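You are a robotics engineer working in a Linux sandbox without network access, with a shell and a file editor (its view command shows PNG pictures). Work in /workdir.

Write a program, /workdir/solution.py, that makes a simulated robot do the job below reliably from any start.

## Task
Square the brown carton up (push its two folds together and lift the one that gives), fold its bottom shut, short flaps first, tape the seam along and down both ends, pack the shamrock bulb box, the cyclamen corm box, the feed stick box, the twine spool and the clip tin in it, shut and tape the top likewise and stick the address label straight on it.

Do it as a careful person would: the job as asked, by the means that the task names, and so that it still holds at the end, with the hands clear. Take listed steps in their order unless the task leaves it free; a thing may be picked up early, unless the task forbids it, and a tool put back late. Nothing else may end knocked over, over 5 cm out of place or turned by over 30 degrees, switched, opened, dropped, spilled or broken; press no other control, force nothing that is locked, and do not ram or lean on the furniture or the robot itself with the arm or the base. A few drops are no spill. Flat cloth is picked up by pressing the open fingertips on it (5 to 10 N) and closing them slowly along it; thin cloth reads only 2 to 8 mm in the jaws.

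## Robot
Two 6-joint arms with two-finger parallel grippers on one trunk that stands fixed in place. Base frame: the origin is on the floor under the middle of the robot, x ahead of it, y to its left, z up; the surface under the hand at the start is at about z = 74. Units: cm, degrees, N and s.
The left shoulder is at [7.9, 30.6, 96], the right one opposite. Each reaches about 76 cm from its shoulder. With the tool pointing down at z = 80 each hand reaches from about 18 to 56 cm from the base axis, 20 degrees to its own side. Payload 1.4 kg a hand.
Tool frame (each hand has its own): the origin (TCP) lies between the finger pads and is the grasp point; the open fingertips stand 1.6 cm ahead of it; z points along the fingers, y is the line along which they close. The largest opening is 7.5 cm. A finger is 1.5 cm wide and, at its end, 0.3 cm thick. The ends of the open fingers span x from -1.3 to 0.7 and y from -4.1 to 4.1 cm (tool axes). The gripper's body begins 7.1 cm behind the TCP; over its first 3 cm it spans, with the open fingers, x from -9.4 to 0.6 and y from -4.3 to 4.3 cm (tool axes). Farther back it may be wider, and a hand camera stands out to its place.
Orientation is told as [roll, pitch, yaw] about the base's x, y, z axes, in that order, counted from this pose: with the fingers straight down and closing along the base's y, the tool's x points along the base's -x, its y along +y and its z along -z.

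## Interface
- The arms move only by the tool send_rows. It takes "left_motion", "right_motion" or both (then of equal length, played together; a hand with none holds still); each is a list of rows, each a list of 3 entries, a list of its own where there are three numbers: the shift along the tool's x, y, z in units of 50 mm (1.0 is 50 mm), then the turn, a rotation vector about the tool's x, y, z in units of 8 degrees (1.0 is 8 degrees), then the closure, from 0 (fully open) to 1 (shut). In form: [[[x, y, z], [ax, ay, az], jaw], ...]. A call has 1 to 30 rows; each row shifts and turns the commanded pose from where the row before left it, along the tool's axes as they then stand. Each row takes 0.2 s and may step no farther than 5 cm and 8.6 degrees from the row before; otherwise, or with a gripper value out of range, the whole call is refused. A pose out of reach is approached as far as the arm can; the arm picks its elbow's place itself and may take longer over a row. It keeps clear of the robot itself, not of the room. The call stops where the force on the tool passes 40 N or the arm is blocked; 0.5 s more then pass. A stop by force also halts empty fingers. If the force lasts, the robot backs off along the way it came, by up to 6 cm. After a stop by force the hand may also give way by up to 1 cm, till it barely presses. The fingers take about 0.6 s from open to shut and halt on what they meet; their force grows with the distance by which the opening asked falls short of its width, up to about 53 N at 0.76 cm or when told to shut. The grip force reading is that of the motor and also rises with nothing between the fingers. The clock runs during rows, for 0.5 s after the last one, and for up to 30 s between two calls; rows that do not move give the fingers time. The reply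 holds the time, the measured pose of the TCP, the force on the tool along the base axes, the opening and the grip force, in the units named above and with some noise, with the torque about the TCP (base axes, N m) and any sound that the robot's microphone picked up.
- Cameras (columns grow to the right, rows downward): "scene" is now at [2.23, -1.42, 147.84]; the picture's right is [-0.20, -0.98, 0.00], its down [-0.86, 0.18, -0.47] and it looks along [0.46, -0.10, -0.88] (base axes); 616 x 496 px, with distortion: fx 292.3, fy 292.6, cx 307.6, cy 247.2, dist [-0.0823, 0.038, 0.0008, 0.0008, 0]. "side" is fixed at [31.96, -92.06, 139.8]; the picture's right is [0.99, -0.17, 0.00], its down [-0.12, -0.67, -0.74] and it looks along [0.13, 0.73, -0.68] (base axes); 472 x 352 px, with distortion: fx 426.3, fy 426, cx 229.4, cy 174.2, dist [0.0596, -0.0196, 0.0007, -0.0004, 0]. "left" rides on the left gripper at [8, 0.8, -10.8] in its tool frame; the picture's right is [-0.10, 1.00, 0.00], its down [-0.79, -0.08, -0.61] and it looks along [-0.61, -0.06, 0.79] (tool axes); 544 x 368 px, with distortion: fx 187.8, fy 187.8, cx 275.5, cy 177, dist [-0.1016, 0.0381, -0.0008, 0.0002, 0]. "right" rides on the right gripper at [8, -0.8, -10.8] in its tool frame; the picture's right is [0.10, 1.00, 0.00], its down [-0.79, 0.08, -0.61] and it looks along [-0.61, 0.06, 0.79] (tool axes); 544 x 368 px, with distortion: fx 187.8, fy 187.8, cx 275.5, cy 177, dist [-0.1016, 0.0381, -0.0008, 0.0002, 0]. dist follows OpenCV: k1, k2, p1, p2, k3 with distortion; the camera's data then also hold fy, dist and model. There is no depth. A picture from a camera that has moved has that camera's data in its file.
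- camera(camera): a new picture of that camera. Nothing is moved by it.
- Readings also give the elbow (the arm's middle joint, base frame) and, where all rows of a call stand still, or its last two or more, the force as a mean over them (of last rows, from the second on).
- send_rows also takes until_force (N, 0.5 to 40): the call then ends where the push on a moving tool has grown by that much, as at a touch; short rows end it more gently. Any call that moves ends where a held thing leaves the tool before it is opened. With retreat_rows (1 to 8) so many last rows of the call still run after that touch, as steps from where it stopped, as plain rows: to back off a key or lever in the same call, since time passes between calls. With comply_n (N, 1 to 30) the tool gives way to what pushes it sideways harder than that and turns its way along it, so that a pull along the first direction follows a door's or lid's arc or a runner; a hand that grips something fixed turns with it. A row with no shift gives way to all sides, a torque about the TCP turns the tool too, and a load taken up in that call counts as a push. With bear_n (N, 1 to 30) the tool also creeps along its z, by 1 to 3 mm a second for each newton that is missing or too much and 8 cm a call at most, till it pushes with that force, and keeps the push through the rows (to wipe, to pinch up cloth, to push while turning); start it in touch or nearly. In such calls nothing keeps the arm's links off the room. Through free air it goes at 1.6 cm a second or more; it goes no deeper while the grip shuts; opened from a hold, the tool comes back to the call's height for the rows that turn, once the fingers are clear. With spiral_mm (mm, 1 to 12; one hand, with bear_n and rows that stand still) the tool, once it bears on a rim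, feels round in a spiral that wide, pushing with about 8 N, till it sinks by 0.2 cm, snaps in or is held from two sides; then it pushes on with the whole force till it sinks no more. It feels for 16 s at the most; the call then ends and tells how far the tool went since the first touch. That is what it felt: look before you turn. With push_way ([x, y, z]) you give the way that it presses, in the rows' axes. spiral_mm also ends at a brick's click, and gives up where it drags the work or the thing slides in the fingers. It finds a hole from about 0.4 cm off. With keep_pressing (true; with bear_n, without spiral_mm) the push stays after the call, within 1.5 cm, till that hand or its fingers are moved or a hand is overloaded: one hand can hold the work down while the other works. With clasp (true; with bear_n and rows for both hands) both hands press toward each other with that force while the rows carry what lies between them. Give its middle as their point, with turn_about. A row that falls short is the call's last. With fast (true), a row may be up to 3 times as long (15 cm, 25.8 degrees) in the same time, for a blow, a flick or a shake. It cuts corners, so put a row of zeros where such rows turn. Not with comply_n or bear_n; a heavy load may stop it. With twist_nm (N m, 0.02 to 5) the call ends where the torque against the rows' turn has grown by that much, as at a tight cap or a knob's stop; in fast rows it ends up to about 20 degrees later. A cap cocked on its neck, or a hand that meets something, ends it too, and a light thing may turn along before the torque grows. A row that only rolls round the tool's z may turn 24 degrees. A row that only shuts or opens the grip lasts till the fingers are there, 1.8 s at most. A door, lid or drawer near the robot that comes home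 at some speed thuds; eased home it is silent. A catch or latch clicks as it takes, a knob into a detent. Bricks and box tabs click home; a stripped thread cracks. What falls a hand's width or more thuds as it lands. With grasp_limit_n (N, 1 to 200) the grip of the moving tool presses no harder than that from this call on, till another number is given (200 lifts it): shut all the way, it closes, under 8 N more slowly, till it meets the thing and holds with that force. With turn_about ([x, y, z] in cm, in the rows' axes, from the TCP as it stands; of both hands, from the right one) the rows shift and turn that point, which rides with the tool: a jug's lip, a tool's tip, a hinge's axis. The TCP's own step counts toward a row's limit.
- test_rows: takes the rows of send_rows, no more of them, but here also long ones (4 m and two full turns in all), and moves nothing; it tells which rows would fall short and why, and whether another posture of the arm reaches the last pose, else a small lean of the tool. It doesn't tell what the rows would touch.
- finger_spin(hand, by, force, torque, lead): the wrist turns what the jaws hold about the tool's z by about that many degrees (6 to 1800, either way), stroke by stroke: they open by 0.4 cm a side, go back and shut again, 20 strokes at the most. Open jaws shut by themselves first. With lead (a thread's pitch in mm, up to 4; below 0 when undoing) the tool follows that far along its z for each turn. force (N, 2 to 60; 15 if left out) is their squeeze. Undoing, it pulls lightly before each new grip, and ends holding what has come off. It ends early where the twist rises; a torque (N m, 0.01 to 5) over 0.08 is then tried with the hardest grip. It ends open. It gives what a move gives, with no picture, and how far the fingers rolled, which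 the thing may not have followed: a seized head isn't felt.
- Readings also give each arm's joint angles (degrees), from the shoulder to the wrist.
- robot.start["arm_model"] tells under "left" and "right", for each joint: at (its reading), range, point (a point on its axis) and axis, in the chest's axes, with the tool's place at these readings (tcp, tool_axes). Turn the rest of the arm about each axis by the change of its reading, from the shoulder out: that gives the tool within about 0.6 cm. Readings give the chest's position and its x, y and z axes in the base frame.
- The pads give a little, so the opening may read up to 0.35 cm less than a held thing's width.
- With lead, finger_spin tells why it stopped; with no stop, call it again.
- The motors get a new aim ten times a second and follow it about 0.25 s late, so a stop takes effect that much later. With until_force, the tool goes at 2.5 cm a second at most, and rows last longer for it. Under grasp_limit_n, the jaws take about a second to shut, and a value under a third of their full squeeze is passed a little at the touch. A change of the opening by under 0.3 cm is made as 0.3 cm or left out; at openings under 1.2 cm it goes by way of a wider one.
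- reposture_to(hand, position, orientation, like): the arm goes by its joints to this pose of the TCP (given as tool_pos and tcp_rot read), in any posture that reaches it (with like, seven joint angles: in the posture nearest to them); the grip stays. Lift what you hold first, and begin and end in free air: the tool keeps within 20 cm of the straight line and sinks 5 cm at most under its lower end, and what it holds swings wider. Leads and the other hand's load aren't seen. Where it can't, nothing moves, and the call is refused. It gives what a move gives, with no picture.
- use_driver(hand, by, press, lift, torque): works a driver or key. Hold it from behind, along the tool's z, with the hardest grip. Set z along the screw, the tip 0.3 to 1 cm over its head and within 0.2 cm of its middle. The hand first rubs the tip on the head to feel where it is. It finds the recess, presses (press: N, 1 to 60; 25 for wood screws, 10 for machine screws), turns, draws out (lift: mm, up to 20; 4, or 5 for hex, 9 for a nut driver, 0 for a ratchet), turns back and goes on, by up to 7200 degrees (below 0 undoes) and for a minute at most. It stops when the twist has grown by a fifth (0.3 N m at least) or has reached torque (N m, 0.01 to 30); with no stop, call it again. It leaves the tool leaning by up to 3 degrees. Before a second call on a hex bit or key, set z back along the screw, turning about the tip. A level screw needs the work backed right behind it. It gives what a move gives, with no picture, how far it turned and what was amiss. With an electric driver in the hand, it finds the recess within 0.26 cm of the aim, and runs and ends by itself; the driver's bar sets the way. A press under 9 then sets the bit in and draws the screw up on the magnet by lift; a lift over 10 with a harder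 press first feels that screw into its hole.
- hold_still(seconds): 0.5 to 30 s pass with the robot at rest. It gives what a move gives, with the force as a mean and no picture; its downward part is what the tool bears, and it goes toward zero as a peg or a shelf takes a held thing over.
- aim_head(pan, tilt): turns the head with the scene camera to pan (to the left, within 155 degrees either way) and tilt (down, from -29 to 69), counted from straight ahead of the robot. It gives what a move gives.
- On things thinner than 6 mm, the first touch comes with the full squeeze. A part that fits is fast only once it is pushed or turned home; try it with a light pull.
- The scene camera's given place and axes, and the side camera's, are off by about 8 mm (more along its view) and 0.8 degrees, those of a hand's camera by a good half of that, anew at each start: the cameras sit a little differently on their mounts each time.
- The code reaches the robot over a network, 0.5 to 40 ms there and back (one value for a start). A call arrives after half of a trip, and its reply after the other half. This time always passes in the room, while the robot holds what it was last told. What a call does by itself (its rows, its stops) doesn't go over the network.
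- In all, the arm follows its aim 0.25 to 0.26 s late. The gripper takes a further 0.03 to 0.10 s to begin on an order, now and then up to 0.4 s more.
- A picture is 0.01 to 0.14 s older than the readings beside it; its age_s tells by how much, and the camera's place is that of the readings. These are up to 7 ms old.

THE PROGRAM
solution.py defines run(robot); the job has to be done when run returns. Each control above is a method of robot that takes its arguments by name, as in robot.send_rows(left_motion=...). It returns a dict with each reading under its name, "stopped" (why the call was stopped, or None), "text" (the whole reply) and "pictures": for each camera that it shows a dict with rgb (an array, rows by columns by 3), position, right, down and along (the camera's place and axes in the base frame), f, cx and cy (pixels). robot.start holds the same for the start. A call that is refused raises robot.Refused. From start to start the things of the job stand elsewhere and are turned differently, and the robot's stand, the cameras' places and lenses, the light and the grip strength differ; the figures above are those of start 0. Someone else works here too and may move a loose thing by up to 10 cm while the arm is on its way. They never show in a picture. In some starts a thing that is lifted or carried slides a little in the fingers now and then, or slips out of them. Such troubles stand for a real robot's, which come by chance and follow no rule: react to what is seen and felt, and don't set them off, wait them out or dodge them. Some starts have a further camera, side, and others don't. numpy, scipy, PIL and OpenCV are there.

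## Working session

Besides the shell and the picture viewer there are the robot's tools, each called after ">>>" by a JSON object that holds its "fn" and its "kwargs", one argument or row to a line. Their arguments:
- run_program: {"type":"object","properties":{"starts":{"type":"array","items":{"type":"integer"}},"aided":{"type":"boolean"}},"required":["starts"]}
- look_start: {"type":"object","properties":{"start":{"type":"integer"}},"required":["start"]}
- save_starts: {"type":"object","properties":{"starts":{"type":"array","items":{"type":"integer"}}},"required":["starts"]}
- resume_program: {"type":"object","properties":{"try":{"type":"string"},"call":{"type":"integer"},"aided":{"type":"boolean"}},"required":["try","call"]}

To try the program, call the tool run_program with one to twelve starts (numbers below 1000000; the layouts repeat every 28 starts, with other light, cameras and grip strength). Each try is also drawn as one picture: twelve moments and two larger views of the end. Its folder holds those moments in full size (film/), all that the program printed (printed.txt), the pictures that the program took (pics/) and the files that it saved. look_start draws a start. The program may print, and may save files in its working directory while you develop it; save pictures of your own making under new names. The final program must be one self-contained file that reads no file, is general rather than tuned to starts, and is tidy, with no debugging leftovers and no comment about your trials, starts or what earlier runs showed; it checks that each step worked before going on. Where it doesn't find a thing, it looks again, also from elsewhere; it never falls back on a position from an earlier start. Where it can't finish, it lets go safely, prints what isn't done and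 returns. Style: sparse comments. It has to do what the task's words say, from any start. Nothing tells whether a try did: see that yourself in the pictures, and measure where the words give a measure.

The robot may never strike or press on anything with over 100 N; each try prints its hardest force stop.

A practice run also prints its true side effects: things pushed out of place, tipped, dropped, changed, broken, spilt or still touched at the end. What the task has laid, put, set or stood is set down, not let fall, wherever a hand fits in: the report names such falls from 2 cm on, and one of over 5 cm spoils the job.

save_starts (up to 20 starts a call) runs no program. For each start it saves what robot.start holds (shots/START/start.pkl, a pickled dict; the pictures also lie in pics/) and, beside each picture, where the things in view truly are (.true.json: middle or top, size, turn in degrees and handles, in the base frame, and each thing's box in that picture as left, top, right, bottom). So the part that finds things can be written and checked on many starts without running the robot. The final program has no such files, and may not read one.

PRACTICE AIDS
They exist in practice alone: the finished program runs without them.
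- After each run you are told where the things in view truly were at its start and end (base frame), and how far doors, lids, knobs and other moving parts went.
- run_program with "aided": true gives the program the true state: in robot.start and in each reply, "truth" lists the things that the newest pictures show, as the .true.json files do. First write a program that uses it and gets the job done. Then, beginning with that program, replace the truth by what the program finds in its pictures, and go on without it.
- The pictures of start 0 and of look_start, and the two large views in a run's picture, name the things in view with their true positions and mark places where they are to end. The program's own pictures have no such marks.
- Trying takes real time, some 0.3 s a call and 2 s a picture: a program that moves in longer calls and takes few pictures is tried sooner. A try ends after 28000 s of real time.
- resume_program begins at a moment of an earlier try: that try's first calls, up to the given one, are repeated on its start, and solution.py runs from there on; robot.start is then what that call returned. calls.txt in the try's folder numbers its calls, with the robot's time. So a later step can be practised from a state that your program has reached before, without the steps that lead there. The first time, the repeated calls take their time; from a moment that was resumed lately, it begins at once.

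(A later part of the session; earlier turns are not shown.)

```bash
cd /workdir; cat src/h_square.py
```

```text
# ---- Squaring and turning the carton ----

def jaw_for(opening):
    return float(np.clip(1 - opening / 7.5, 0, 1))


def pressed(poses, jaw, forces, point=TIP):
    forces = np.broadcast_to(forces, (len(poses), 3))
    return [(p, R, jaw, (force, point)) for (p, R), force in zip(poses, forces)]


def spun(z, x, angles=(0, -50, 50, -100, 100)):
    return [aim(z, turn(z, a) @ x) for a in angles]


def swept_zones(poses, opening):
    """The ground that a hand passes over at the height of the items."""
    points = np.vstack([np.vstack(hand_points(opening)) @ R.T + p for p, R in poses])
    low = np.float32(points[points[:, 2] < TABLE + 4.3, :2])
    return [Box(vec(*middle, TABLE), turn(Z, yaw), (*size, 60))
            for middle, size, yaw in [cv2.minAreaRect(low)]] if len(low) else []


# The tube's angle, its shift to the right, the push along the right wall and across it, and the right hand's lean.
CRACKING = [(2, 0, 21, 0), (9, 0, 21, 2), (15, 0, 17, 3.5), (26, 0, 12, 3.5), (36, 0, 10, 3), (47, 0, 9, 3),
            (58, 0, 8, 3), (69, 0, 7, 3)]
RAISING = [(0, 0, 7, 2, 10), (26, 0, 10, 3.5, 10), (36, 0, 9, 3, 10), (47, 0, 8, 3, 7), (60, 0, 7, 3, 0),
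           (75, 0, 8, 3, -10), (90, 0, 8, 3, -23),
           (90, 0.2, 7, 3, -23), (90, 9, 7, 3, -23), (105, 9, 10, 2.5, -35), (120, 9, 7, 2.5, -42),
           (138, 9, 4, 2.5, -46)]
SQUARE, AJAR = 8, 7
CLASP = 4.8


class Tube:
    """The carton's states on the way through some steps, a centimetre left of where it lies."""

    def __init__(self, flat, steps):
        self.ex, self.ey = ex, ey = flat.axes[:, 0], flat.axes[:, 2]
        angles = [max(step[0], flat.shear) for step in steps]
        feet = [vec(*flat.wall(0)[0][:2], TABLE) + ex * (step[1] * (flat.shear < 50) - 1) for step in steps]
        self.states = [lying_carton(foot, ex, angle) for foot, angle in zip(feet, angles)]
        self.scenes = [state.panels() for state in self.states]
        self.left = [foot - ey * 3 - ex * 12.6 + Z * (2.5 if step[1] else 0.1) for foot, step in zip(feet, steps)]
        self.right = [foot - ey * 3 + ex * 12 + self.way(angle) * 17 + Z * CARD for foot, angle in zip(feet, angles)]
        self.pushes = [self.way(angle + 90) * step[3] - self.way(angle) * step[2] for angle, step in zip(angles, steps)]
        self.braces = [ex * (3 + step[1] / 3) if step[1] else ex * (-push @ ex - 1) - Z * 4
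                       for push, step in zip(self.pushes, steps)]

    def way(self, angle):
        return self.ex * cos(angle) + Z * sin(angle)

    def leaning(self, side, swing, lean, flip=1):
        d = turn(Z, side * swing) @ self.ex * side
        return aim(d * sin(lean) - Z * cos(lean), -cross(Z, d) * side * flip)


class Squarer(Eyes):
    cracks, hover = 0, 0.5

    def bracing(self, flat, **more):
        """The left fingertip's path at the left fold, and how hard the hand is put to it."""
        room, tube = self.room, Tube(flat, RAISING[:SQUARE + 1])
        choices = [tube.leaning(1, 0, 35, -1)] + [tube.leaning(1, swing, 35 + swing / 8) for swing in (0, 25, 50, 65)]
        poses = room.stroke("left", tube.left[:2], choices, tube.scenes, stiff=(20, 20, 20), wanted=1.5,
                            other=(), **more)
        cost = room.cost
        poses += room.stroke("left", tube.left[2:], [poses[-1][1]], tube.scenes[2:], after=poses[-1][1],
                             other=(), **more)
        return pressed(poses, 1, tube.braces), max(cost, room.cost / 1.5)

    def cracking(self, flat, **more):
        """The right fingertip's corner in the right fold."""
        tube, corner = Tube(flat, CRACKING), vec(0.7, 0.3, 1.6)
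        choices = [tube.leaning(-1, *pair) for pair in ((60, 47), (40, 44), (20, 42))]
        tips, scenes = [tube.right[0] + tube.ex * 3] + tube.right, tube.scenes[:1] + tube.scenes
        poses = self.room.stroke("right", tips, choices, scenes, point=corner, stiff=(10, 10, 10), wanted=1.5,
                                 other=(), **more)
        return pressed(poses[1:], 1, tube.pushes, corner), self.room.cost

    def raising(self, flat, **more):
        """The right fingers' flank on the right fold, leaning over it more and more."""
        tube = Tube(flat, RAISING)
        axes = [aim(-tube.way(90 - step[4]) + tube.ey * 0.15, -tube.ey) for step in RAISING]
        flank = vec(0, -0.8 * np.sign(axes[0][:, 1] @ tube.ex), 0.4)
        tips = [tip + Z * 0.3 for tip in tube.right]
        poses = self.room.stroke("right", tips, [axes], tube.scenes, point=flank, stiff=(6, 0.7, 6), other=(), **more)
        return pressed(poses, 1, tube.pushes, flank), 2 * self.room.cost

    def squaring_cost(self, flat, bound=np.inf):
        cost = 0
        for plan, weight in ((self.bracing, 1.7), (self.cracking, 1), (self.raising, 1)):
            if cost < bound:
                cost = max(cost, weight * plan(flat, skip=("item",))[1])
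        return cost

    def opening_place(self, bearable):
        """The flat carton as it lies or, if the hands lack room there, slid to the nearest place where they have it."""
        flat = self.carton
        best = (0 if flat.shear > AJAR else self.squaring_cost(flat), flat)
        if best[0] < bearable:
            return flat
        foot, way = flat.wall(0)[0], bearing(flat.axes[:, 0])
        fixed = [box for key, box in self.room.boxes.items() if not key.startswith(("table", "item"))]

        def gap(carton):
            points = np.vstack([edge_points(box.corners()[[0, 2, 6, 4]], True, 2) for box in carton.panels()])
            return min(points[:, 0].min() - 16.8, *(box.distance(points).min() for box in fixed))

        shifts = product((0, -4, -8, -12, 4), (0, -4, 4), (0, -88 - way, -98 - way))
        for dx, dy, yaw in sorted(shifts, key=lambda d: np.hypot(*d[:2]) + 0.15 * abs(d[2]))[1:]:
            half, there = (lying_carton(foot + vec(dx, dy, 0) * s, heading(way + yaw * s), 2) for s in (0.5, 1))
            if there.middle[0] > self.table[0] + 8 and gap(there) > 1.2 and gap(half) > min(gap(flat), 1.2):
                best = min(best, (self.squaring_cost(there, best[0]), there), key=lambda option: option[0])
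                if best[0] < 2.5:
                    break
        return best[1]

    def dragging(self, hand, ends, s, t):
        """A cost, the poses of an upright fingertip on the flat carton at both ends of its way, and its shift."""
        tips = [c.wall(0)[0] + c.axes[:, 0] * s + c.axes[:, 2] * t + Z for c in ends]
        out = heading(bearing(tips[0] - shoulder(hand)))
        bent = Box(PLATFORM.middle, PLATFORM.axes, PLATFORM.half * 2 + 7)
        choices = [R for lean in (10, 28) for R in spun(out * sin(lean) - Z * cos(lean), -out, (0, 60, -60))]
        poses = self.room.stroke(hand, tips, choices, [[bent]] * 2, stiff=(2, 2, 0.3), play=8,
                                 skip=("table",), other=())
        return self.room.cost - 0.1 * t, *poses, tips[1] - tips[0]

    def slide(self, there):
        """Drags the flat carton under the fingertips of both hands."""
        flat, paths = self.carton, {}
        for hand, spots in zip(HANDS, ([(-2, 3), (-5, -3), (-8, -9)], [(21, 3), (21, -5)])):
            _, start, end, way = min((self.dragging(hand, (flat, there), *spot) for spot in spots),
                                     key=lambda option: option[0])
            pull = way / max(np.linalg.norm(way), 3) * 3 - Z * 9
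            paths[hand] = [start, (*start, 1, (-Z * 9, TIP)), (*start, 1, (pull, TIP)), end, (),
                           (*end, 1, (-Z * 9, TIP)), (*end, 1, NO_PUSH)]
            self.go(hand, start[0] + Z * 4, start[1], 1)
        if moved(flat, self.see_carton()) < 2:
            self.must(paths, step=0.7, spin=2.5)
            self.must({hand: [(path[-1][0] + Z * 6,)] for hand, path in paths.items()})
            self.rest(*HANDS)
            self.see_carton(there, reach=8)

    def square(self):
        """Pushes the folds together, lifts the right one and folds the tube past square, so that it stays open."""
        flat = self.carton
        ex, ajar = flat.axes[:, 0], flat.shear > AJAR
        left, right = self.bracing(flat)[0], (self.raising if ajar else self.cracking)(flat)[0]
        self.go("left", left[0][0] + Z * 6, left[0][1], 1)
        self.go("right", right[0][0] + ex * 3 + Z * 6, right[0][1], 1)
        if moved(flat, self.see_carton()) > 0.8:
            return
        self.must({"left": [(left[0][0] + Z,)]}, step=1.5)
        self.must({"left": [(*left[0][:3], (-Z * 3, TIP))]}, step=0.3)
        if not ajar:
            self.crack(flat, left[0], right)
            there = Tube(flat, CRACKING).states[2]
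            seen = self.see_tube(there, (18, 6), AJAR)
            shift = (seen.wall(0)[0] - there.wall(0)[0]) @ there.axes
            if seen.shear <= AJAR or np.linalg.norm(shift * (1, 1, 0.5)) > 1.8:
                self.must({"left": [(None, None, 1, NO_PUSH), (left[0][0] + Z * 6,)]}, step=0.8)
                self.rest(*HANDS)
                self.see_tube(seen, (18, 6), AJAR)
                return
            flat = lying_carton(flat.wall(0)[0], ex, seen.shear)
            right = self.raising(flat)[0]
            self.go("right", right[0][0] + ex * 3 + Z * 3, right[0][1], 1, 1.5)
        self.raise_tube(flat, left, right)
        self.see_tube(self.carton, (88, 58, 28))

    def crack(self, flat, left, right):
        """The right fingertip has to meet the fold between its two layers, so its height is felt from the table."""
        rig, tube = self.rig, Tube(flat, CRACKING)
        p, R, _, (_, corner) = right[0]
        ex = tube.ex
        left = pressed([left[:2]] * len(right), 1, tube.braces)
        self.must({"right": [(p + ex * 3 + Z * 0.5,)]}, step=1.5)
        self.must({"right": [(p + ex * 3 - Z * 0.5, R, 1, (-Z * 3, corner))]}, step=0.3)
        level = rig.pose("right")[0][2] + self.hover
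        p = vec(*p[:2], level)
        for gap in (3, 2.6, 2.2, 1.8):
            self.must({"right": [(p + ex * gap, R, 1, NO_PUSH)]}, step=0.3)
            p[2] += 0.7 * (level - rig.pose("right")[0][2])
        self.must({"right": [(p, R, 1, (-ex * 4, corner))]}, step=0.3)
        self.cracks += 1
        self.hover = np.clip(0.6 + level - rig.pose("right")[0][2], 0.33, 0.6) + self.room.rng.uniform(-0.06, 0.06)
        light = (None, None, None, (ex * 3 - Z * 4, TIP))
        if (p - rig.pose("right")[0]) @ ex < 1.3:
            self.must({"left": [light, left[0]], "right": [(p, R, 1, (-ex * 7, corner)), (p, R, 1, right[0][3])]},
                      step=0.6)
            self.must({"left": left[1:], "right": right[1:]}, step=0.6)
            self.must({"left": [light], "right": [pose[:3] + (NO_PUSH,) for pose in right[:2:-1]]}, step=1)
            p, R = right[3][:2]
        self.must({"right": [(p + ex * 4, R, 1, NO_PUSH)]}, step=0.8)

    def raise_tube(self, flat, left, right):
        tube = Tube(flat, RAISING)
        p, R, _, (_, flank) = right[0]
        ex = tube.ex
        self.must({"right": [(p + ex * 2.5, R)]}, step=1.2)
        self.must({"right": [(p, R, 1, (-ex * 3, flank))]}, step=0.4)
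        self.must({"left": left, "right": right[:len(left)]}, step=0.6)
        p, R = left[-1][:2]
        self.must({"left": [(p - ex * 2 + Z, R, 1, NO_PUSH), (p - ex * 3 + Z * 4,)]})
        self.carton = tube.states[SQUARE]
        self.rest("left")
        self.must({"right": right[SQUARE + 1:]}, step=0.6)
        self.rig.wait(2)
        p, R = right[SQUARE][:2]
        self.must({"right": right[-2:SQUARE - 1:-1] + [(p, R, 1, NO_PUSH)]}, step=0.8)
        self.must({"right": [(p + tube.way(30) * 5,), (p + tube.way(30) * 9 + Z * 3,)]}, step=0.6)

    def clasp_plan(self, place, way, roll, lift):
        """The shut right fingertips on one end wall, and on the other the open left ones, which turn the carton and
        keep it square. Fingers hold on a wall only while they are nearly level.
        Gives the carton's states, the hands' poses, the left opening and a cost."""
        room, carton = self.room, self.carton
        start = bearing(carton.axes[:, 0])
        square = 92 + np.clip(0.5 * (90 - carton.shear), -6, 6) if carton.limp else 90.0
        states = [carton] * 2
        for s in np.linspace(0, 1, 7):
            state = carton.but(shear=carton.shear + (square - carton.shear) * min(2 * s, 1)).rolled(roll * s)
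            states.append(state.at(carton.middle + (vec(*place, 0) - carton.middle) * s,
                                   start + wrap(way - start) * s).on_table(lift))
        states += [states[-1].on_table(-0.2), states[-1].on_table()]
        ups = np.sign(np.round(carton.axes[2] + states[-1].axes[2]))
        scenes, frames = [c.panels() for c in states], [c.frame() for c in states]
        low = carton.stance == UPRIGHT and not roll and not self.packed
        away = np.r_[1, np.zeros(len(states) - 2), 1]
        tips = {h: [c.wall(i)[0] - c.wall(i)[1] * 4.5 * ups[1] + c.axes[:, 2] * (1.5 + low) * ups[2]
                    + c.wall(i)[2] * (CARD / 2 + 3 * off) + Z * 2.5 * off
                    for c, off in zip(states, away)] for h, i in zip(HANDS, (3, 1))}
        if low:
            choices = [[aim(ex * cos(30) - Z * sin(30), ey * side) for ex, ey, _ in frames] for side in (-1, 1)]
            left = room.stroke("left", tips["left"], choices, scenes, stiff=(3, 1, 1), play=8, other=())
        else:
            sides = [side for side in (Z, -Z, Y, -Y)[:2 if carton.limp else 4]
                     if max(c.axes[2] @ side for c in states) < 0.3]
            choices = [[aim(-c.wall(3)[2], c.axes @ side) for c in states] for side in sides]
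            left = room.stroke("left", tips["left"], choices, scenes, opening=CLASP, stiff=(30, 0.8, 30),
                               play=15 if roll else 30, slack=2, dip=9, other=())
        cost = room.cost
        for rises, more in (((22, 10), dict(play=10, dip=10)), ((40, 65, 90), dict(play=30))):
            choices = [[aim(-ex, Z * sin(a) - ey * cos(a)) @ turn(Y, -27) for ex, ey, _ in frames] for a in rises]
            right = room.stroke("right", tips["right"], choices, scenes, point=FRONT, stiff=(3, 0.8, 1), slack=0,
                                other=(), **more)
            if roll or room.cost < 8:
                break
        return states, {"left": left, "right": right}, CLASP * (not low), cost + room.cost

    def carry(self, place, way, roll=0, lift=1.2):
        """Takes the carton between both hands, rolls it about its seam and sets it down with the seam a given way."""
        rig = self.rig
        for _ in range(5):
            states, poses, opening, _ = self.clasp_plan(place, way, roll, lift)
            if self.clear(self.zones + swept_zones(poses["left"], opening), 0.8):
                continue
            force = 8.5 if roll else 13 if not opening else 11 if self.packed else 7
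            squeeze = np.array([c.axes[:, 0] for c in states[1:-1]]) * force
            paths = {"left": pressed(poses["left"][1:-1], jaw_for(opening), squeeze),
                     "right": pressed(poses["right"][1:-1], 1, -squeeze)}
            for h in HANDS:
                self.go(h, *poses[h][0], paths[h][0][2])
            if moved(self.carton, self.see_carton()) < 1:
                break
        else:
            raise Failed("the carton does not stay where it is")
        self.must({h: [paths[h][0][:3]] for h in HANDS}, step=0.7)
        self.must({h: [(None, None, None, (paths[h][0][3][0] * k / 5, TIP)) for k in range(1, 6)] for h in HANDS})
        for first, last in ((1, 4), (4, 6), (6, 8)):
            self.must({h: paths[h][first:last] for h in HANDS}, step=1.0, spin=4)
            tips = [p + R @ TIP for p, R in map(rig.pose, HANDS)]
            if (tips[1] - tips[0]) @ states[last].axes[:, 0] < LONG - 3:
                print("The carton has slipped from the hands.")
                break
        else:
            self.must({h: paths[h][-1:] for h in HANDS}, step=0.5)
            last = len(states) - 1
        self.must({h: [(None, None, None, (rig.goal[h][3][0] * k / 4, TIP)) for k in (3, 2, 1, 0)] for h in HANDS})
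        out = {h: states[last].axes[:, 0] * side for h, side in zip(HANDS, (-1, 1))}
        self.must({h: [(rig.goal[h][0] + out[h] * 1.5,), (rig.goal[h][0] + out[h] * 3 + Z * 2.5,)]
                   for h in HANDS}, step=0.8)
        ends = (states[-1], states[0]) if roll else states[-1:]
        self.see_carton(*(c.but(shear=90.0).at(states[last].middle, bearing(states[last].axes[:, 0])) for c in ends))

    def bring(self, place, way, within=2.0):
        """Shifts the carton, lifted only while it stands on open flaps. Packed, it would drift in one long turn."""
        swing = wrap(way - bearing(self.carton.axes[:, 0]))
        if self.packed and abs(swing) > 22:
            self.carry(place, way - swing / 2, 0, 0)
        for slack in (0, 1.5, 2.5, 3.5):
            if moved(self.carton,
                     self.carton.at(place, way)) < within + slack and abs(self.carton.shear - 90) < 4 + slack:
                return
            self.carry(place, way, 0, 1.2 * (self.carton.stance == BOTTOM_UP))
        raise Failed("the carton did not come to its place")
```

```bash
cd /workdir; cat src/g_eyes.py src/i_fold.py src/j_tape.py
```

```text
# ---- Keeping track ----

ASIDE = {"left": (vec(20, 54, 102), rpy(0, -15, 55)), "right": (vec(17, -58, 101), rpy(0, -15, -65))}
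REST = {"left": (vec(26, 46, 102), rpy(0, -20, 25)), "right": (vec(24, -52, 103), rpy(0, -20, -40))}
SWEEP = {"left": [(-10, 40, 60, 65, 35, -80), (20, 20, 130, -45, -70, -75), (30, 35, 90, 75, -50, -65),
                  (30, 20, 90, 75, -45, 80), (-5, 30, 90, 65, 40, 65), (-15, 30, 110, -35, 65, 65)],
         "right": [(-25, 20, 95, 75, 40, -85), (30, 0, 125, 55, -65, -105), (30, 35, 90, 75, -50, -65),
                   (25, 0, 130, 65, -65, 40), (15, -25, 120, 45, 40, 65), (-25, 5, 125, 65, 45, 100)]}


def gun_boxes(place):
    middle, axes = lying_gun(place)
    parts = {"roll": ((3.9, 1), 0, (10.5, 6.2, 5.8)), "roll across": ((3.9, 1), 90, (10.5, 6.2, 5.8)),
             "nose": ((10.5, -3.4), -20, (10, 5, 5.8)), "handle": ((-8.4, -1.65), 0, (14, 3, 3.4))}
    return {"gun " + key: Box(middle + axes @ vec(*at, 0), turn(Z, place[2] + yaw), size)
            for key, (at, yaw, size) in parts.items()}


class Eyes:
    """What is known of the things, and the looks that keep it true."""

    def __init__(self, robot):
        self.rig = Rig(robot)
        self.room = Room(self.rig)
        self.carton = self.gun = self.home = self.grip = self.feeder = self.table = self.sought = None
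        self.items, self.packed, self.loads = {}, {}, {}
        self.tumbled, self.tacked, self.taped = set(), set(), set()

    def take_up(self, hand, name, points, put_back):
        """Notes what the hand holds, its outline in the tool's frame, and how to be rid of it."""
        self.loads[hand], self.room.held[hand] = (name, self.rig.opening(hand), put_back), points

    def unload(self, hand):
        self.loads.pop(hand, None)
        self.rig.arms[hand].weight = NO_PUSH
        self.room.held[hand] = np.zeros((0, 3))

    def slipped(self, hand):
        stop = self.rig.last["stopped"] or ""
        return hand in self.loads and (self.rig.opening(hand) < self.loads[hand][1] - 1.5
                                       or f"({hand} hand): the held thing left" in stop)

    def check(self, arrived):
        for hand in filter(self.slipped, HANDS):
            raise Failed(f"the {self.loads[hand][0]} has slipped from the {hand} hand")
        if not arrived:
            raise Failed(f"a move was cut short: {self.rig.last['stopped'] or 'out of reach'}")

    def must(self, paths, **options):
        self.check(self.rig.follow(paths, **options))

    def go(self, hand, p, R, jaw=None, wanted=2.5, **more):
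        self.check(self.room.travel(hand, p, R, jaw, wanted, extra=self.carton.panels() if self.carton else (), **more))

    def rest(self, *hands, poses=REST):
        for hand in hands:
            if np.linalg.norm(self.rig.goal[hand][0] - poses[hand][0]) > 2:
                self.go(hand, *poses[hand], wanted=3)

    def survey(self):
        """Finds all things, and the arms' errors from many views of the table and the flat carton."""
        rig, room = self.rig, self.room
        room.boxes = {"low": Box((70, 0, 70), np.eye(3), (106, 200, 28)),
                      "far": Box((80, -20, 90), np.eye(3), (46, 120, 26))}
        rig.head(-15, 52)
        for _ in range(3):
            self.rest(*HANDS, poses=ASIDE)
            cams = [rig.look("scene")]
            flat = find_flat(cams[0])
            if flat is None:
                rig.head(-15 + room.rng.uniform(-15, 15), 56)
                continue
            self.table, flat = calibrate(rig, cams, find_table(cams[0]), flat, (8, 4, 3))
            middle = vec(*flat[:2], 0) + heading(flat[2]) * 8.5
            for hand in HANDS:
                for q in SWEEP[hand]:
                    self.go(hand, *chain(hand, q + np.eye(6)[0] * bearing(middle - shoulder(hand)))[2:], wanted=3)
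                    rig.wait(0.5)
                    cams.append(rig.look(hand))
                self.rest(hand, poses=ASIDE)
            cams.append(rig.look("scene"))
            after, seen = refine(cams[-1:], flat_carton, flat, ("card",), (2, 2, 5))
            if seen > 0.5 and (np.abs(after - flat) < (0.4, 0.4, 1)).all():
                break
        else:
            raise Failed("the flat carton was not found lying still")
        self.table, flat = calibrate(rig, cams, self.table, flat, (30, 20, 10, 5, 3))
        self.carton = lying_carton(flat, heading(flat[2]), 2)
        poster = poster_box(find_poster(cams[-1], self.table))
        room.boxes = {"table": table_box(*self.table, 8),
                      "poster": Box(poster.middle + poster.axes[:, 0], poster.axes, poster.half * 2 + (3, 2, 2))}
        front, left = self.table
        self.seek("label", self.see_feeder, vec(front + 30, left - 30, 0), 25, cams[-1])
        self.seek("tape gun", self.see_gun, vec(front + 25, left - 95, 0), 25, cams[-1])
        for name in ITEMS:
            self.seek(name, partial(self.see_item, name), vec(front + 30, left - 25, 0), 36, cams[-1])

    def seek(self, name, see, near, reach, cam=None):
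        """Looks from the head, then with the arms out of the view, then through a hand's camera."""
        rig = self.rig
        if see(cam or rig.look("scene"), near, reach):
            return
        self.rest(*HANDS, poses=ASIDE)
        if see(rig.look("scene"), near, max(reach, 25)):
            return
        hand = HANDS[int(near[1] < -15)]
        for swing in (0, 25, -25):
            way = bearing(near - shoulder(hand)) + swing
            self.go(hand, shoulder(hand) + heading(way) * 34 + Z * 9, rpy(0, -35, way))
            if see(rig.look(hand), near, max(reach, 25)):
                return
        raise Failed(f"the {name} was not found")

    def look_again(self, hand, name, see, near):
        """From where the hand hovers; a thing that was just found from elsewhere is not sought a second time."""
        just, self.sought = self.sought == name, None
        if not see(self.rig.look(hand), near, 12) and not just:
            self.seek(name, see, near, 12)
            self.sought = name

    def hidden(self, cam, *but):
        """The pixels that show something other than the open table: known large things and the arms."""
        solids = [b.corners()
                  for key, b in self.room.boxes.items() if not key.startswith(("table", "item", "feeder label", *but))]
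        mask = covered(cam, solids + [b.corners() for b in self.carton.panels()], 2)
        mask |= ~covered(cam, [Box(vec(*self.table, TABLE) + (35, -60, 2.5), np.eye(3), (74, 124, 5)).corners()])
        return mask | arms_in_view(self.rig, cam)

    def see_feeder(self, cam, near, reach):
        place = find_feeder(cam, near, reach, self.hidden(cam, "feeder"))
        if place is not None:
            self.feeder = place
            self.room.boxes.update(feeder_boxes(place, 7.5))
        return place is not None

    def see_gun(self, cam, near, reach):
        place = find_gun(cam, near, reach, self.hidden(cam, "gun"))
        if place is not None:
            self.gun = place
            self.room.boxes.update(gun_boxes(place))
        return place is not None

    def see_item(self, name, cam, near, reach):
        item = find_item(cam, name, near, reach, self.hidden(cam), name in self.tumbled)
        if item:
            self.note(item)
        return item is not None

    def note(self, item):
        self.items[item.name] = item
        self.room.boxes["item " + item.name] = item.box()

    def see_carton(self, *guesses, reach=4.0):
        """Measures the carton where it is expected or, failing that, farther round."""
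        guesses = guesses or [self.carton]
        self.carton = guesses[0]
        for attempt, (far, turns) in enumerate(((reach, 14), (13, 35), (20, 60))):
            cam = self.rig.look("scene")
            shears = [c.but(shear=c.shear + more) for c in guesses
                      for more in (0, -25, 20)[:3 if attempt and c.limp and c.shear > 70 else 1]]
            fits = [track(cam, c, far, turns, 12 * (c.limp and c.shear > 5)) for c in shears]
            carton, seen, wrong = max(fits, key=lambda fit: fit[1] - 3 * fit[2] - mislit(cam, fit[0]))
            if seen > (0.18 if moved(guesses[0], carton) < 2 else 0.3) and wrong < 0.12:
                self.carton = carton
                return carton
        raise Failed("the carton does not stand as it should")

    def see_tube(self, near, angles, least=10):
        """A tube that looks less open than that is taken as flat."""
        seen = self.see_carton(*(lying_carton(near.wall(0)[0], near.axes[:, 0], a) for a in angles), reach=6)
        return seen if seen.shear > least else self.see_carton(lying_carton(seen.wall(0)[0], seen.axes[:, 0], 2))


# ---- Folding ----

HEEL = vec(-5, 0, -1.85)
SOFT_GRIP, FULL_GRIP, PIN = 12, 200, 17
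BENT = 74


class Folder(Squarer):
    def flap_stroke(self, hand, i, angles, choices, offset=0.0, radius=6.7, force=(3, 0), **more):
        carton = self.carton
        flaps = [carton.flap(carton.upper, i, a) for a in angles]
        tips = [hinge + way * r + out * 0.4 + offset
                for (hinge, _, way, out), r in zip(flaps, np.broadcast_to(radius, len(flaps)))]
        poses = self.room.stroke(hand, tips, choices, [carton.folded({i: a}).panels() for a in angles], **more)
        return pressed(poses, 1, [force[1] * way - force[0] * out for _, _, way, out in flaps])

    def approach(self, hand, pose, offset, wanted=2.5):
        self.go(hand, pose[0] + offset, pose[1], pose[2], wanted)

    def bend(self, paths, **options):
        self.must(paths, **options)
        if any(np.linalg.norm(self.rig.pose(hand)[0] - self.rig.goal[hand][0]) > 2.3 for hand in paths):
            raise Failed("a flap does not give")

    def fold_short(self, peak):
        carton, angles = self.carton, np.linspace(0, peak, 10)
        paths = {}
        for hand, i in zip(HANDS, (3, 1)):
            out = carton.wall(i)[2]
            ways = [out * cos(a) - carton.frame()[1] * sin(a) for a in (0, 25, 45)]
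            choices = [[aim(-way * sin(lean) - Z * cos(lean), way) for lean in np.interp(angles, (0, 135), (55, 12))]
                       for way in ways]
            paths[hand] = self.flap_stroke(hand, i, angles, choices, other=())
            self.approach(hand, paths[hand][0], out * 3)
        self.bend(paths, step=0.8)
        self.must({h: [p[:3] + (NO_PUSH,) for p in path[:1:-1]] for h, path in paths.items()}, step=1.2)
        if moved(carton, self.see_carton(carton.folded({1: peak * 0.55, 3: peak * 0.55}))) > 5:
            raise Failed("the carton slid away under the short flaps")

    def pinch_poses(self, carton, i, angles, **more):
        """The left hand on the left edge of a long flap, rolling with it."""
        ex = carton.frame()[0]
        flaps = [carton.flap(carton.upper, i, a) for a in angles]
        tips = [hinge + way * 7 - ex * 10.8 for hinge, _, way, _ in flaps]
        choices = [[aim(ex * cos(dip) - way * sin(dip), -way) for _, _, way, _ in flaps] for dip in (10, 25, 0)]
        scenes = [carton.panels(without=[(carton.upper, i)])] * len(angles)
        poses = self.room.stroke("left", tips, choices, scenes, point=np.zeros(3), opening=0.4,
                                 stiff=(40, 6, 40), **more)
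        return pressed(poses, 1, -Z * 2)

    def take_flap(self, i, pose):
        """A flap that is missed is taken to be bent farther."""
        p, R = pose[:2]
        self.approach("left", (p, R, 0.3), -R[:, 2] * 6, 2)
        if moved(self.carton, self.see_carton()) > 1:
            raise Failed("the carton has moved")
        self.must({"left": [(p,)]}, step=1)
        self.must({"left": [(p, R, 1)]}, grasp_limit_n=FULL_GRIP)
        if not 0.12 < self.rig.opening("left") < 0.6:
            self.carton = self.carton.folded({i: (self.carton.flaps[self.carton.upper, i] + 22) % 66})
            raise Failed("the long flap was not gripped")

    def leave_flap(self, pose, jaw):
        p, R = pose[:2]
        out = self.room.ease("left", p - R[:, 2] * 4.5, R, 0 * Z, stiff=(1, 1, 5), wanted=3, play=14, other=())[:2]
        self.must({"left": [(p, R, jaw, NO_PUSH)]})
        self.must({"left": [(p - R[:, 2] * 1.5, out[1]), out]}, step=1, spin=4)

    def fold_near(self):
        """The right hand's fingers bar the short flaps until the near long one lies over them."""
        carton = self.carton
        ex, ey, top = carton.frame()
        near = carton.sides()[0]
        flat = carton.folded({1: 90, 3: 90})
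        R = aim(-ex * sin(37) - Z * cos(37), Z)
        bar = (top + ey * 2.2 - Z * 0.8 - R @ HEEL, R, 1, (-Z * 4, HEEL))
        above = self.room.ease("right", top + ey * 2.5 + Z * 10 + ex * 4, R, HEEL, other=(),
                               extra=flat.panels())[:2] + (1, NO_PUSH)
        path = self.pinch_poses(flat, near,
                                np.maximum((0, 14, 28, 42, 55, 66, 76), carton.flaps[carton.upper, near]), other=())
        self.take_flap(near, path[0])
        self.approach("right", above, 0, 2)
        self.must({"right": [(bar[0] + Z * 4, R), bar]}, step=0.8)
        self.bend({"left": path[:4]}, step=0.7, spin=4)
        self.must({"right": [(bar[0] + Z, R, 1, NO_PUSH), (bar[0] + Z * 4,), above, (above[0] + ex * 8 - ey * 4,)]},
                  step=1.2)
        self.must({"left": path[4:] + [pose[:3] + (NO_PUSH,) for pose in path[:2:-1]]}, step=0.8, spin=4)
        self.leave_flap(path[3], 0.6)
        self.see_carton(flat.folded({near: 33}))

    def holding(self, other=None):
        """The open left hand's way over the near flap, until it has a fingertip on each."""
        ex, ey, _ = self.carton.frame()
        choices = [aim(ex * sin(a) - Z * cos(a), -Z) for a in (40, 25)] + [aim(ex * sin(45) - Z * cos(45), Z)]
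        path = self.flap_stroke("left", self.carton.sides()[0], (12, 30, 50, 65, 80, 92), choices, ey * 4.1 - ex * 8.7,
                                np.linspace(6.8, 4, 6), (5, 2),
                                opening=7.5, stiff=(20, 0.5, 20), other=other, apart=4)
        return [(p, R, 0, push) for p, R, _, push in path]

    def pinning(self):
        """The right fingertips' way down on the far flap, where that arm leaves room for the left hand."""
        ex, ey, _ = self.carton.frame()
        more = dict(stiff=(1.2, 1.2, 0.4), other=self.holding(())[:3], apart=4)
        far, choices = self.carton.sides()[1], spun(-ex * 0.7 - Z, -ey)
        plans = [(self.flap_stroke("right", far, (BENT, 92), choices, ex * s, 6.2, **more), self.room.cost + s / 5)
                 for s in (5, 7, 9)]
        return min(plans, key=lambda plan: plan[1])[0]

    def hold_shut(self):
        """The left hand bends the far flap down and the right one pins it.
        Then the open left hand takes the near flap along and holds both."""
        rig, carton = self.rig, self.carton
        ex = carton.frame()[0]
        far = carton.sides()[1]
        path = self.pinch_poses(carton, far, np.linspace(carton.flaps[carton.upper, far], BENT, 6), other=())
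        right = self.pinning()
        self.take_flap(far, path[0])
        self.bend({"left": path}, step=0.7, spin=4)
        self.carton = carton.folded({far: BENT})
        self.approach("right", right[0], Z * 4, 2)
        self.must({"right": [right[0][:3], (None, None, 1, (-Z * 5, TIP))]}, step=0.6)
        self.leave_flap(path[-1], 0.83)
        self.must({"right": [right[1][:3], (None, None, 1, (-Z * PIN - cross(Z, ex), TIP))]}, step=0.6)
        if moved(carton, self.see_carton(carton.folded({far: 90}))) > 3:
            raise Failed("the carton slid away under the far flap")
        carton = self.carton
        ex, ey, _ = carton.frame()
        left = self.holding()
        self.approach("left", left[0], Z * 1.5 - ex * 5, 1.5)
        self.must({"left": [left[0][:3]] + left[1:] + [(None, None, 0, (ex + ey * 1.5 - Z * 12, TIP)), ()]}, step=0.6)
        p = right[-1][0]
        self.must({"right": [(p, None, 1, NO_PUSH), (p + Z * 7 + ex * 4,)]}, step=1.2)
        self.bear_down(left[-1])
        self.see_carton(carton.folded({0: 90, 1: 90, 2: 90, 3: 90}))
        if moved(carton, self.carton) > 2 or abs(rig.pose("left")[0][2] - rig.goal["left"][0][2]) > 1.2:
            raise Failed("the flaps are not held shut")

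    def hold_down(self):
        """Pins flaps that some tape already keeps shut."""
        pose = self.holding()[-1]
        self.approach("left", pose, Z * 4, 1.5)
        self.must({"left": [pose[:3]]}, step=0.6)
        self.bear_down(pose)
        self.see_carton()

    def bear_down(self, pose):
        """Only steep fingers get a hold on the card. They push toward the carton's middle, or it would tip."""
        ex = self.carton.frame()[0]
        p, R = self.rig.pose("left")
        tip = vec(*(p + R @ TIP)[:2], (pose[0] + pose[1] @ TIP)[2])
        steep = aim(ex * sin(28) - Z * cos(28), pose[1][:, 0])
        self.must({"left": [(tip - steep @ TIP, steep, 0, (ex * 3.5 - Z * PIN, TIP))]}, step=0.6, spin=3)


# ---- Taping ----

GUN_WEIGHT = 4.2
GUN_POINTS = np.array([(3.9 + 5.25 * cos(a), 1 + 5.25 * sin(a), z) for z in (-2.9, 2.9) for a in range(0, 360, 30)]
                      + [p for z in (-2.9, 2.9)
                         for p in ((15.3, -5, z), (14.15, -6.2, z), (13.2, -2.4, z), (-15.3, -1.65, z / 2))])
WORK_GRIP = (vec(-6.4, -1.65, -0.3), turn(Y, -15) @ rpy(0, 0, 180))
GRIPS = [(vec(-6.4, -1.65, z), rpy(0, -lean, 0)) for z, lean in ((0.1, 45), (-0.1, 30), (-0.3, 15))] + [WORK_GRIP]


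def gripping(gun, grip):
    return gun[0] + gun[1] @ grip[0], gun[1] @ grip[1]


def swung(place, angle):
    """The lying gun's place after a turn about the point where it is gripped."""
    at = WORK_GRIP[0]
    return place + vec(*(turn(Z, place[2]) @ (at - turn(Z, angle) @ at))[:2], angle)


def gun_at(roller, way, tilt):
    """The gun upright on its roller, rolling along a level way; a negative tilt leans the handle ahead."""
    axes = aim(cross(Z, way), way * sin(tilt) - Z * cos(tilt))
    return roller - axes @ ROLLER, axes


class Taper(Folder):
    aside = 0.0

    def take_gun(self, grip, skew=0):
        """Fingers that meet the handle askew turn it. Gives False where the gun has gone elsewhere."""
        rig, before = self.rig, self.gun
        p, R = gripping(lying_gun(swung(before, skew)), grip)
        self.go("right", p + Z * 8 - R[:, 2] * 2, R, 0 if skew else 0.25)
        self.look_again("right", "tape gun", self.see_gun, before)
        p, R = gripping(lying_gun(swung(self.gun, skew)), grip)
        shift = rig.goal["right"][0] - p - Z * 8 + R[:, 2] * 2
        if np.linalg.norm(shift) > 2.5 or abs(wrap(self.gun[2] - before[2])) > 15:
            return False
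        self.must({"right": [(p + Z * 5 - R[:, 2], R), (p,)]}, step=1.5)
        self.must({"right": [(p, R, 1)]}, grasp_limit_n=FULL_GRIP)
        if not 1.6 < rig.opening("right") < 3:
            raise Failed("the tape gun was not gripped")
        self.room.forget("gun")
        self.take_up("right", "tape gun", (GUN_POINTS - grip[0]) @ grip[1],
                     partial(self.lay_gun, swung(self.gun, skew)))
        self.grip, self.home = grip, self.gun if self.home is None else self.home
        rig.arms["right"].weight = (-Z * GUN_WEIGHT, (vec(1, -0.5, 0) - grip[0]) @ grip[1])
        self.must({"right": [(p,), (p + Z * 5,)]}, step=1)
        return True

    def lay_gun(self, place):
        rig = self.rig
        p, R = gripping(lying_gun(place), self.grip)
        self.go("right", p + Z * 4, R)
        self.must({"right": [(p,)]}, step=1)
        self.unload("right")
        self.gun = place
        self.room.boxes.update(gun_boxes(place))
        self.must({"right": [(p,), ()]})
        self.must({"right": [(p, R, 0.25)]})
        self.must({"right": [(p + Z * 8 - R[:, 2] * 2,)]}, step=2)
        self.see_gun(rig.look("right"), place, 4)

    def grip_merit(self, grip, place):
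        """Positive where the right hand is clear at the gun and not too stretched to lift it."""
        arm, gaps = self.rig.arms["right"], self.room.checker("right", 5.6, ("table", "gun"), self.carton.panels(), ())
        p, R = gripping(lying_gun(place), grip)
        joints = [arm.joints(p + Z * up, R) for up in (0, 7)]
        return min(2, (joints[0][2] - 45) / 5, *((arm.reach(p + Z * up, R) - 5) / 5 for up in (0, 7)),
                   *(gaps(q)[1].min() for q in joints))

    def gun_lies_at(self, place, far=2.2, angle=8):
        return np.linalg.norm((self.gun - place)[:2]) < far and abs(wrap(self.gun[2] - place[2])) < angle

    def move_gun(self, *places, **within):
        """To the first of these places that is reached well; by way of the parking place if no one grip serves."""
        for _ in range(5):
            if self.gun_lies_at(places[0], **within):
                return
            options, stopover = [], [] if self.gun_lies_at(self.parking) else [self.parking]
            for rank, grip in enumerate(GRIPS):
                takes = [(min(self.grip_merit(grip, swung(self.gun, skew)), 1.2 - abs(skew) / 40), skew)
                         for skew in (0, -20, 20, -35, 35)]
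                for number, to in enumerate((*places, *stopover)):
                    loss = 0.1 * rank + (0.17 * number if number < len(places) else 1.5)
                    options.append((min(max(takes)[0], self.grip_merit(grip, to)) - loss, grip, max(takes)[1], to))
            _, grip, skew, to = max(options, key=lambda option: option[0])
            self.rest("left")
            if self.take_gun(grip, skew):
                self.lay_gun(to)
        raise Failed("the tape gun did not come to its place")

    def parking_place(self, zones):
        """A place beside the work where the right hand can take the gun both ways."""
        arm, table, options = self.rig.arms["right"], self.room.boxes["table"], []
        for x, y, yaw in product(range(33, 52, 2), range(-68, -40, 2), range(-130, -99, 6)):
            place = vec(*(vec(x, y, 0) - turn(Z, yaw) @ WORK_GRIP[0])[:2], yaw)
            middle, axes = gun = lying_gun(place)
            points = GUN_POINTS @ axes.T + middle
            clear = min(zone.distance(points).min() for zone in zones)
            inside = -max(table.distance(vec(*(middle + axes @ vec(*foot, 0))[:2], TABLE - 4))
                          for foot in ((3.9, 4), (3.9, -2), (8, 0)))
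            if clear > 4 and inside > 1:
                poses = [gripping(gun, grip) for grip in (GRIPS[0], WORK_GRIP)]
                spare = min(arm.reach(p + Z * up, R) for p, R in poses for up in (0, 7))
                stretch = max(np.hypot(*(vec(x, y, 0) - shoulder("right"))[:2]) - 50, 0)
                options.append((min(spare, 16) + min(clear, 14) + 2 * min(inside, 4) - stretch, *place))
        if not options:
            raise Failed("no place was found to lay the tape gun")
        return np.array(max(options)[1:])

    def gun_path(self, steps):
        """steps: the roller's place along the seam and above it, the gun's tilt, and the push along the seam and up."""
        ex, ey, top = self.carton.frame()
        point = (ROLLER - self.grip[0]) @ self.grip[1]
        return [(*gripping(gun_at(top + ex * s + ey * self.aside + Z * z, -ex, tilt), self.grip), 1,
                 (ex * along + Z * up, point))
                for s, z, tilt, along, up in steps]

    def held_gun(self, pose=None):
        p, R = pose or self.rig.pose("right")
        axes = R @ self.grip[1].T
        return p - axes @ self.grip[0], axes

    def roller(self):
        """Its place along the seam and above it."""
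        (middle, axes), (ex, _, top) = self.held_gun(), self.carton.frame()
        at = middle + axes @ ROLLER - top
        return at @ ex, at[2]

    def line_up(self):
        """Holds the gun where the head sees its roller, and sets its way over the seam."""
        self.aside = 0.0
        for s, z in ((19.5, -1), (17.5, 1), (21, 2)):
            self.go("right", *self.gun_path([(s, z, 12, 0, 0)])[0][:2], wanted=2)
            roller = find_roller(self.rig.look("scene"), *self.held_gun())
            if roller is not None:
                middle, axes = self.held_gun(self.rig.goal["right"][:2])
                self.aside = np.clip((middle + axes @ ROLLER - roller) @ self.carton.frame()[1], -3, 3)
                return

    def hold_aside(self, gun_path):
        """Pins the carton by its far flap, clear of the gun's way."""
        ex, ey, top = self.carton.frame()
        tip = top - ex * 8.5 + ey * 6.5
        choices = [R for a in (-30, -50) for R in spun(turn(Z, a) @ ex * sin(52) - Z * cos(52), -Z, (-55, 0, 55))]
        p, R = self.room.stroke("left", [tip], choices, [self.carton.panels()], stiff=(0.6, 0.6, 0.3), wanted=3,
                                other=gun_path)[0]
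        self.approach("left", (p, R, 1), Z * 4, 2)
        self.must({"left": [(p,), (p, R, 1, (-Z * 6, TIP))]}, step=0.8)
        if abs(self.rig.pose("left")[0][2] - p[2]) > 1.5:
            raise Failed("the flaps did not stay shut")
        self.must({"left": [(p, R, 1, (ex - ey * 1.5 - Z * PIN, TIP))]}, step=0.8)

    def roll(self, steps, brace=None):
        """Gives what was heard: a rip for each inch of tape, and a snap where it parts.
        brace: the left hand's push along the seam and across it."""
        paths = {"right": self.gun_path(steps)}
        if brace is not None:
            ex, ey, _ = self.carton.frame()
            paths["left"] = [(None, None, None, (ex * brace[0] + ey * brace[1] - Z * PIN, TIP))]
        self.rig.heard = ""
        self.must(paths, step=0.6, spin=3)
        return self.rig.heard

    def unpin(self):
        above = self.rig.goal["left"][0] + Z * 4 - self.carton.frame()[0] * 1.5
        self.must({"left": [(None, None, None, NO_PUSH), (above,)]}, step=1)

    def tape_up(self):
        """Up the right wall and over its edge."""
        self.roll([(17, -5, 12, 0, 0)])
        for push in (6, 8, 10):
            self.roll([(13.6, -5, 12, 0, 0)], (3.5, 0))
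            if "rip" in self.roll([(13.5, -5, 12, -push, 0), (13.5, -1.5, 12, -push, 2)], (push + 1.5, 0)):
                break
            self.roll([(15, -1.5, 12, 0, 0), (15, -5, 12, 0, 0)], (3.5, 0))
        else:
            raise Failed("the tape did not take on the wall")
        self.roll([(13.5, 0, 12, -3, 2)], (5.5, 0))
        for height in (2.7, 3.8, 5):
            self.roll([(13.5, height, 10, 0, 1), (10, height, 6, 0, 0)], (3.5, 0))
            if self.roller()[0] < 12:
                return

    def tape_along(self):
        """Gives whether the tape ran unbroken."""
        heard = self.roll([(10, 1.3, 6, 0, 0), (10, 1.3, 6, 0, -6), (2, 1.3, 0, -1, -6)])
        if "rip" not in heard or self.roller()[0] > 5:
            raise Failed("the tape did not take on the seam")
        self.tacked.add(self.carton.stance)
        self.unpin()
        along = [(-6, 1.3, -15, 0, -6), (-10.5, 1.3, -35, 0, -6), (-12.2, 1.3, -45, 0, -4)]
        self.hold_aside(self.gun_path(along[:2] + [(-14.8, 0.5, -54, 0, 0), (-13.5, -6.2, -55, 6, -1)]))
        heard += self.roll(along)
        return heard.count("rip") > 7 and "snap" not in heard

    def tape_down(self):
        """Down the left wall, where tipping the gun cuts the tape. Gives whether it took there."""
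        for more in (0, 1.2, 2.4):
            self.roll([(-13.5 - more, 1.6, -50, -1, 0), (-14.8 - more, 0.5, -54, -1, 0),
                       (-14.8 - more, -1.8, -55, 0, 0)])
            if self.roller()[1] < 0:
                break
        heard = self.roll([(-13.5, -1.8, -55, 0, 0)])
        heard += self.roll([(-13.5, -1.8, -55, 6, 0), (-13.5, -6.2, -55, 6, -1)], (-2, -1.5))
        heard += self.roll([(-13.5, -6.2, -42, 5, 0), (-14, -6.2, -28, 4, 0)], (-1.5, -1.5))
        heard += self.roll([(-14.2, -6.2, -28, 0, 0), (-18, -5, -28, 0, 0), (-19, 4, -28, 0, 0)], (1, -1.5))
        self.unpin()
        return "rip" in heard and "snap" in heard

    def tape(self):
        self.line_up()
        self.tape_up()
        if not all((self.tape_along(), self.tape_down())):
            raise Failed("the tape does not run all the way")
        self.taped.add(self.carton.stance)
```

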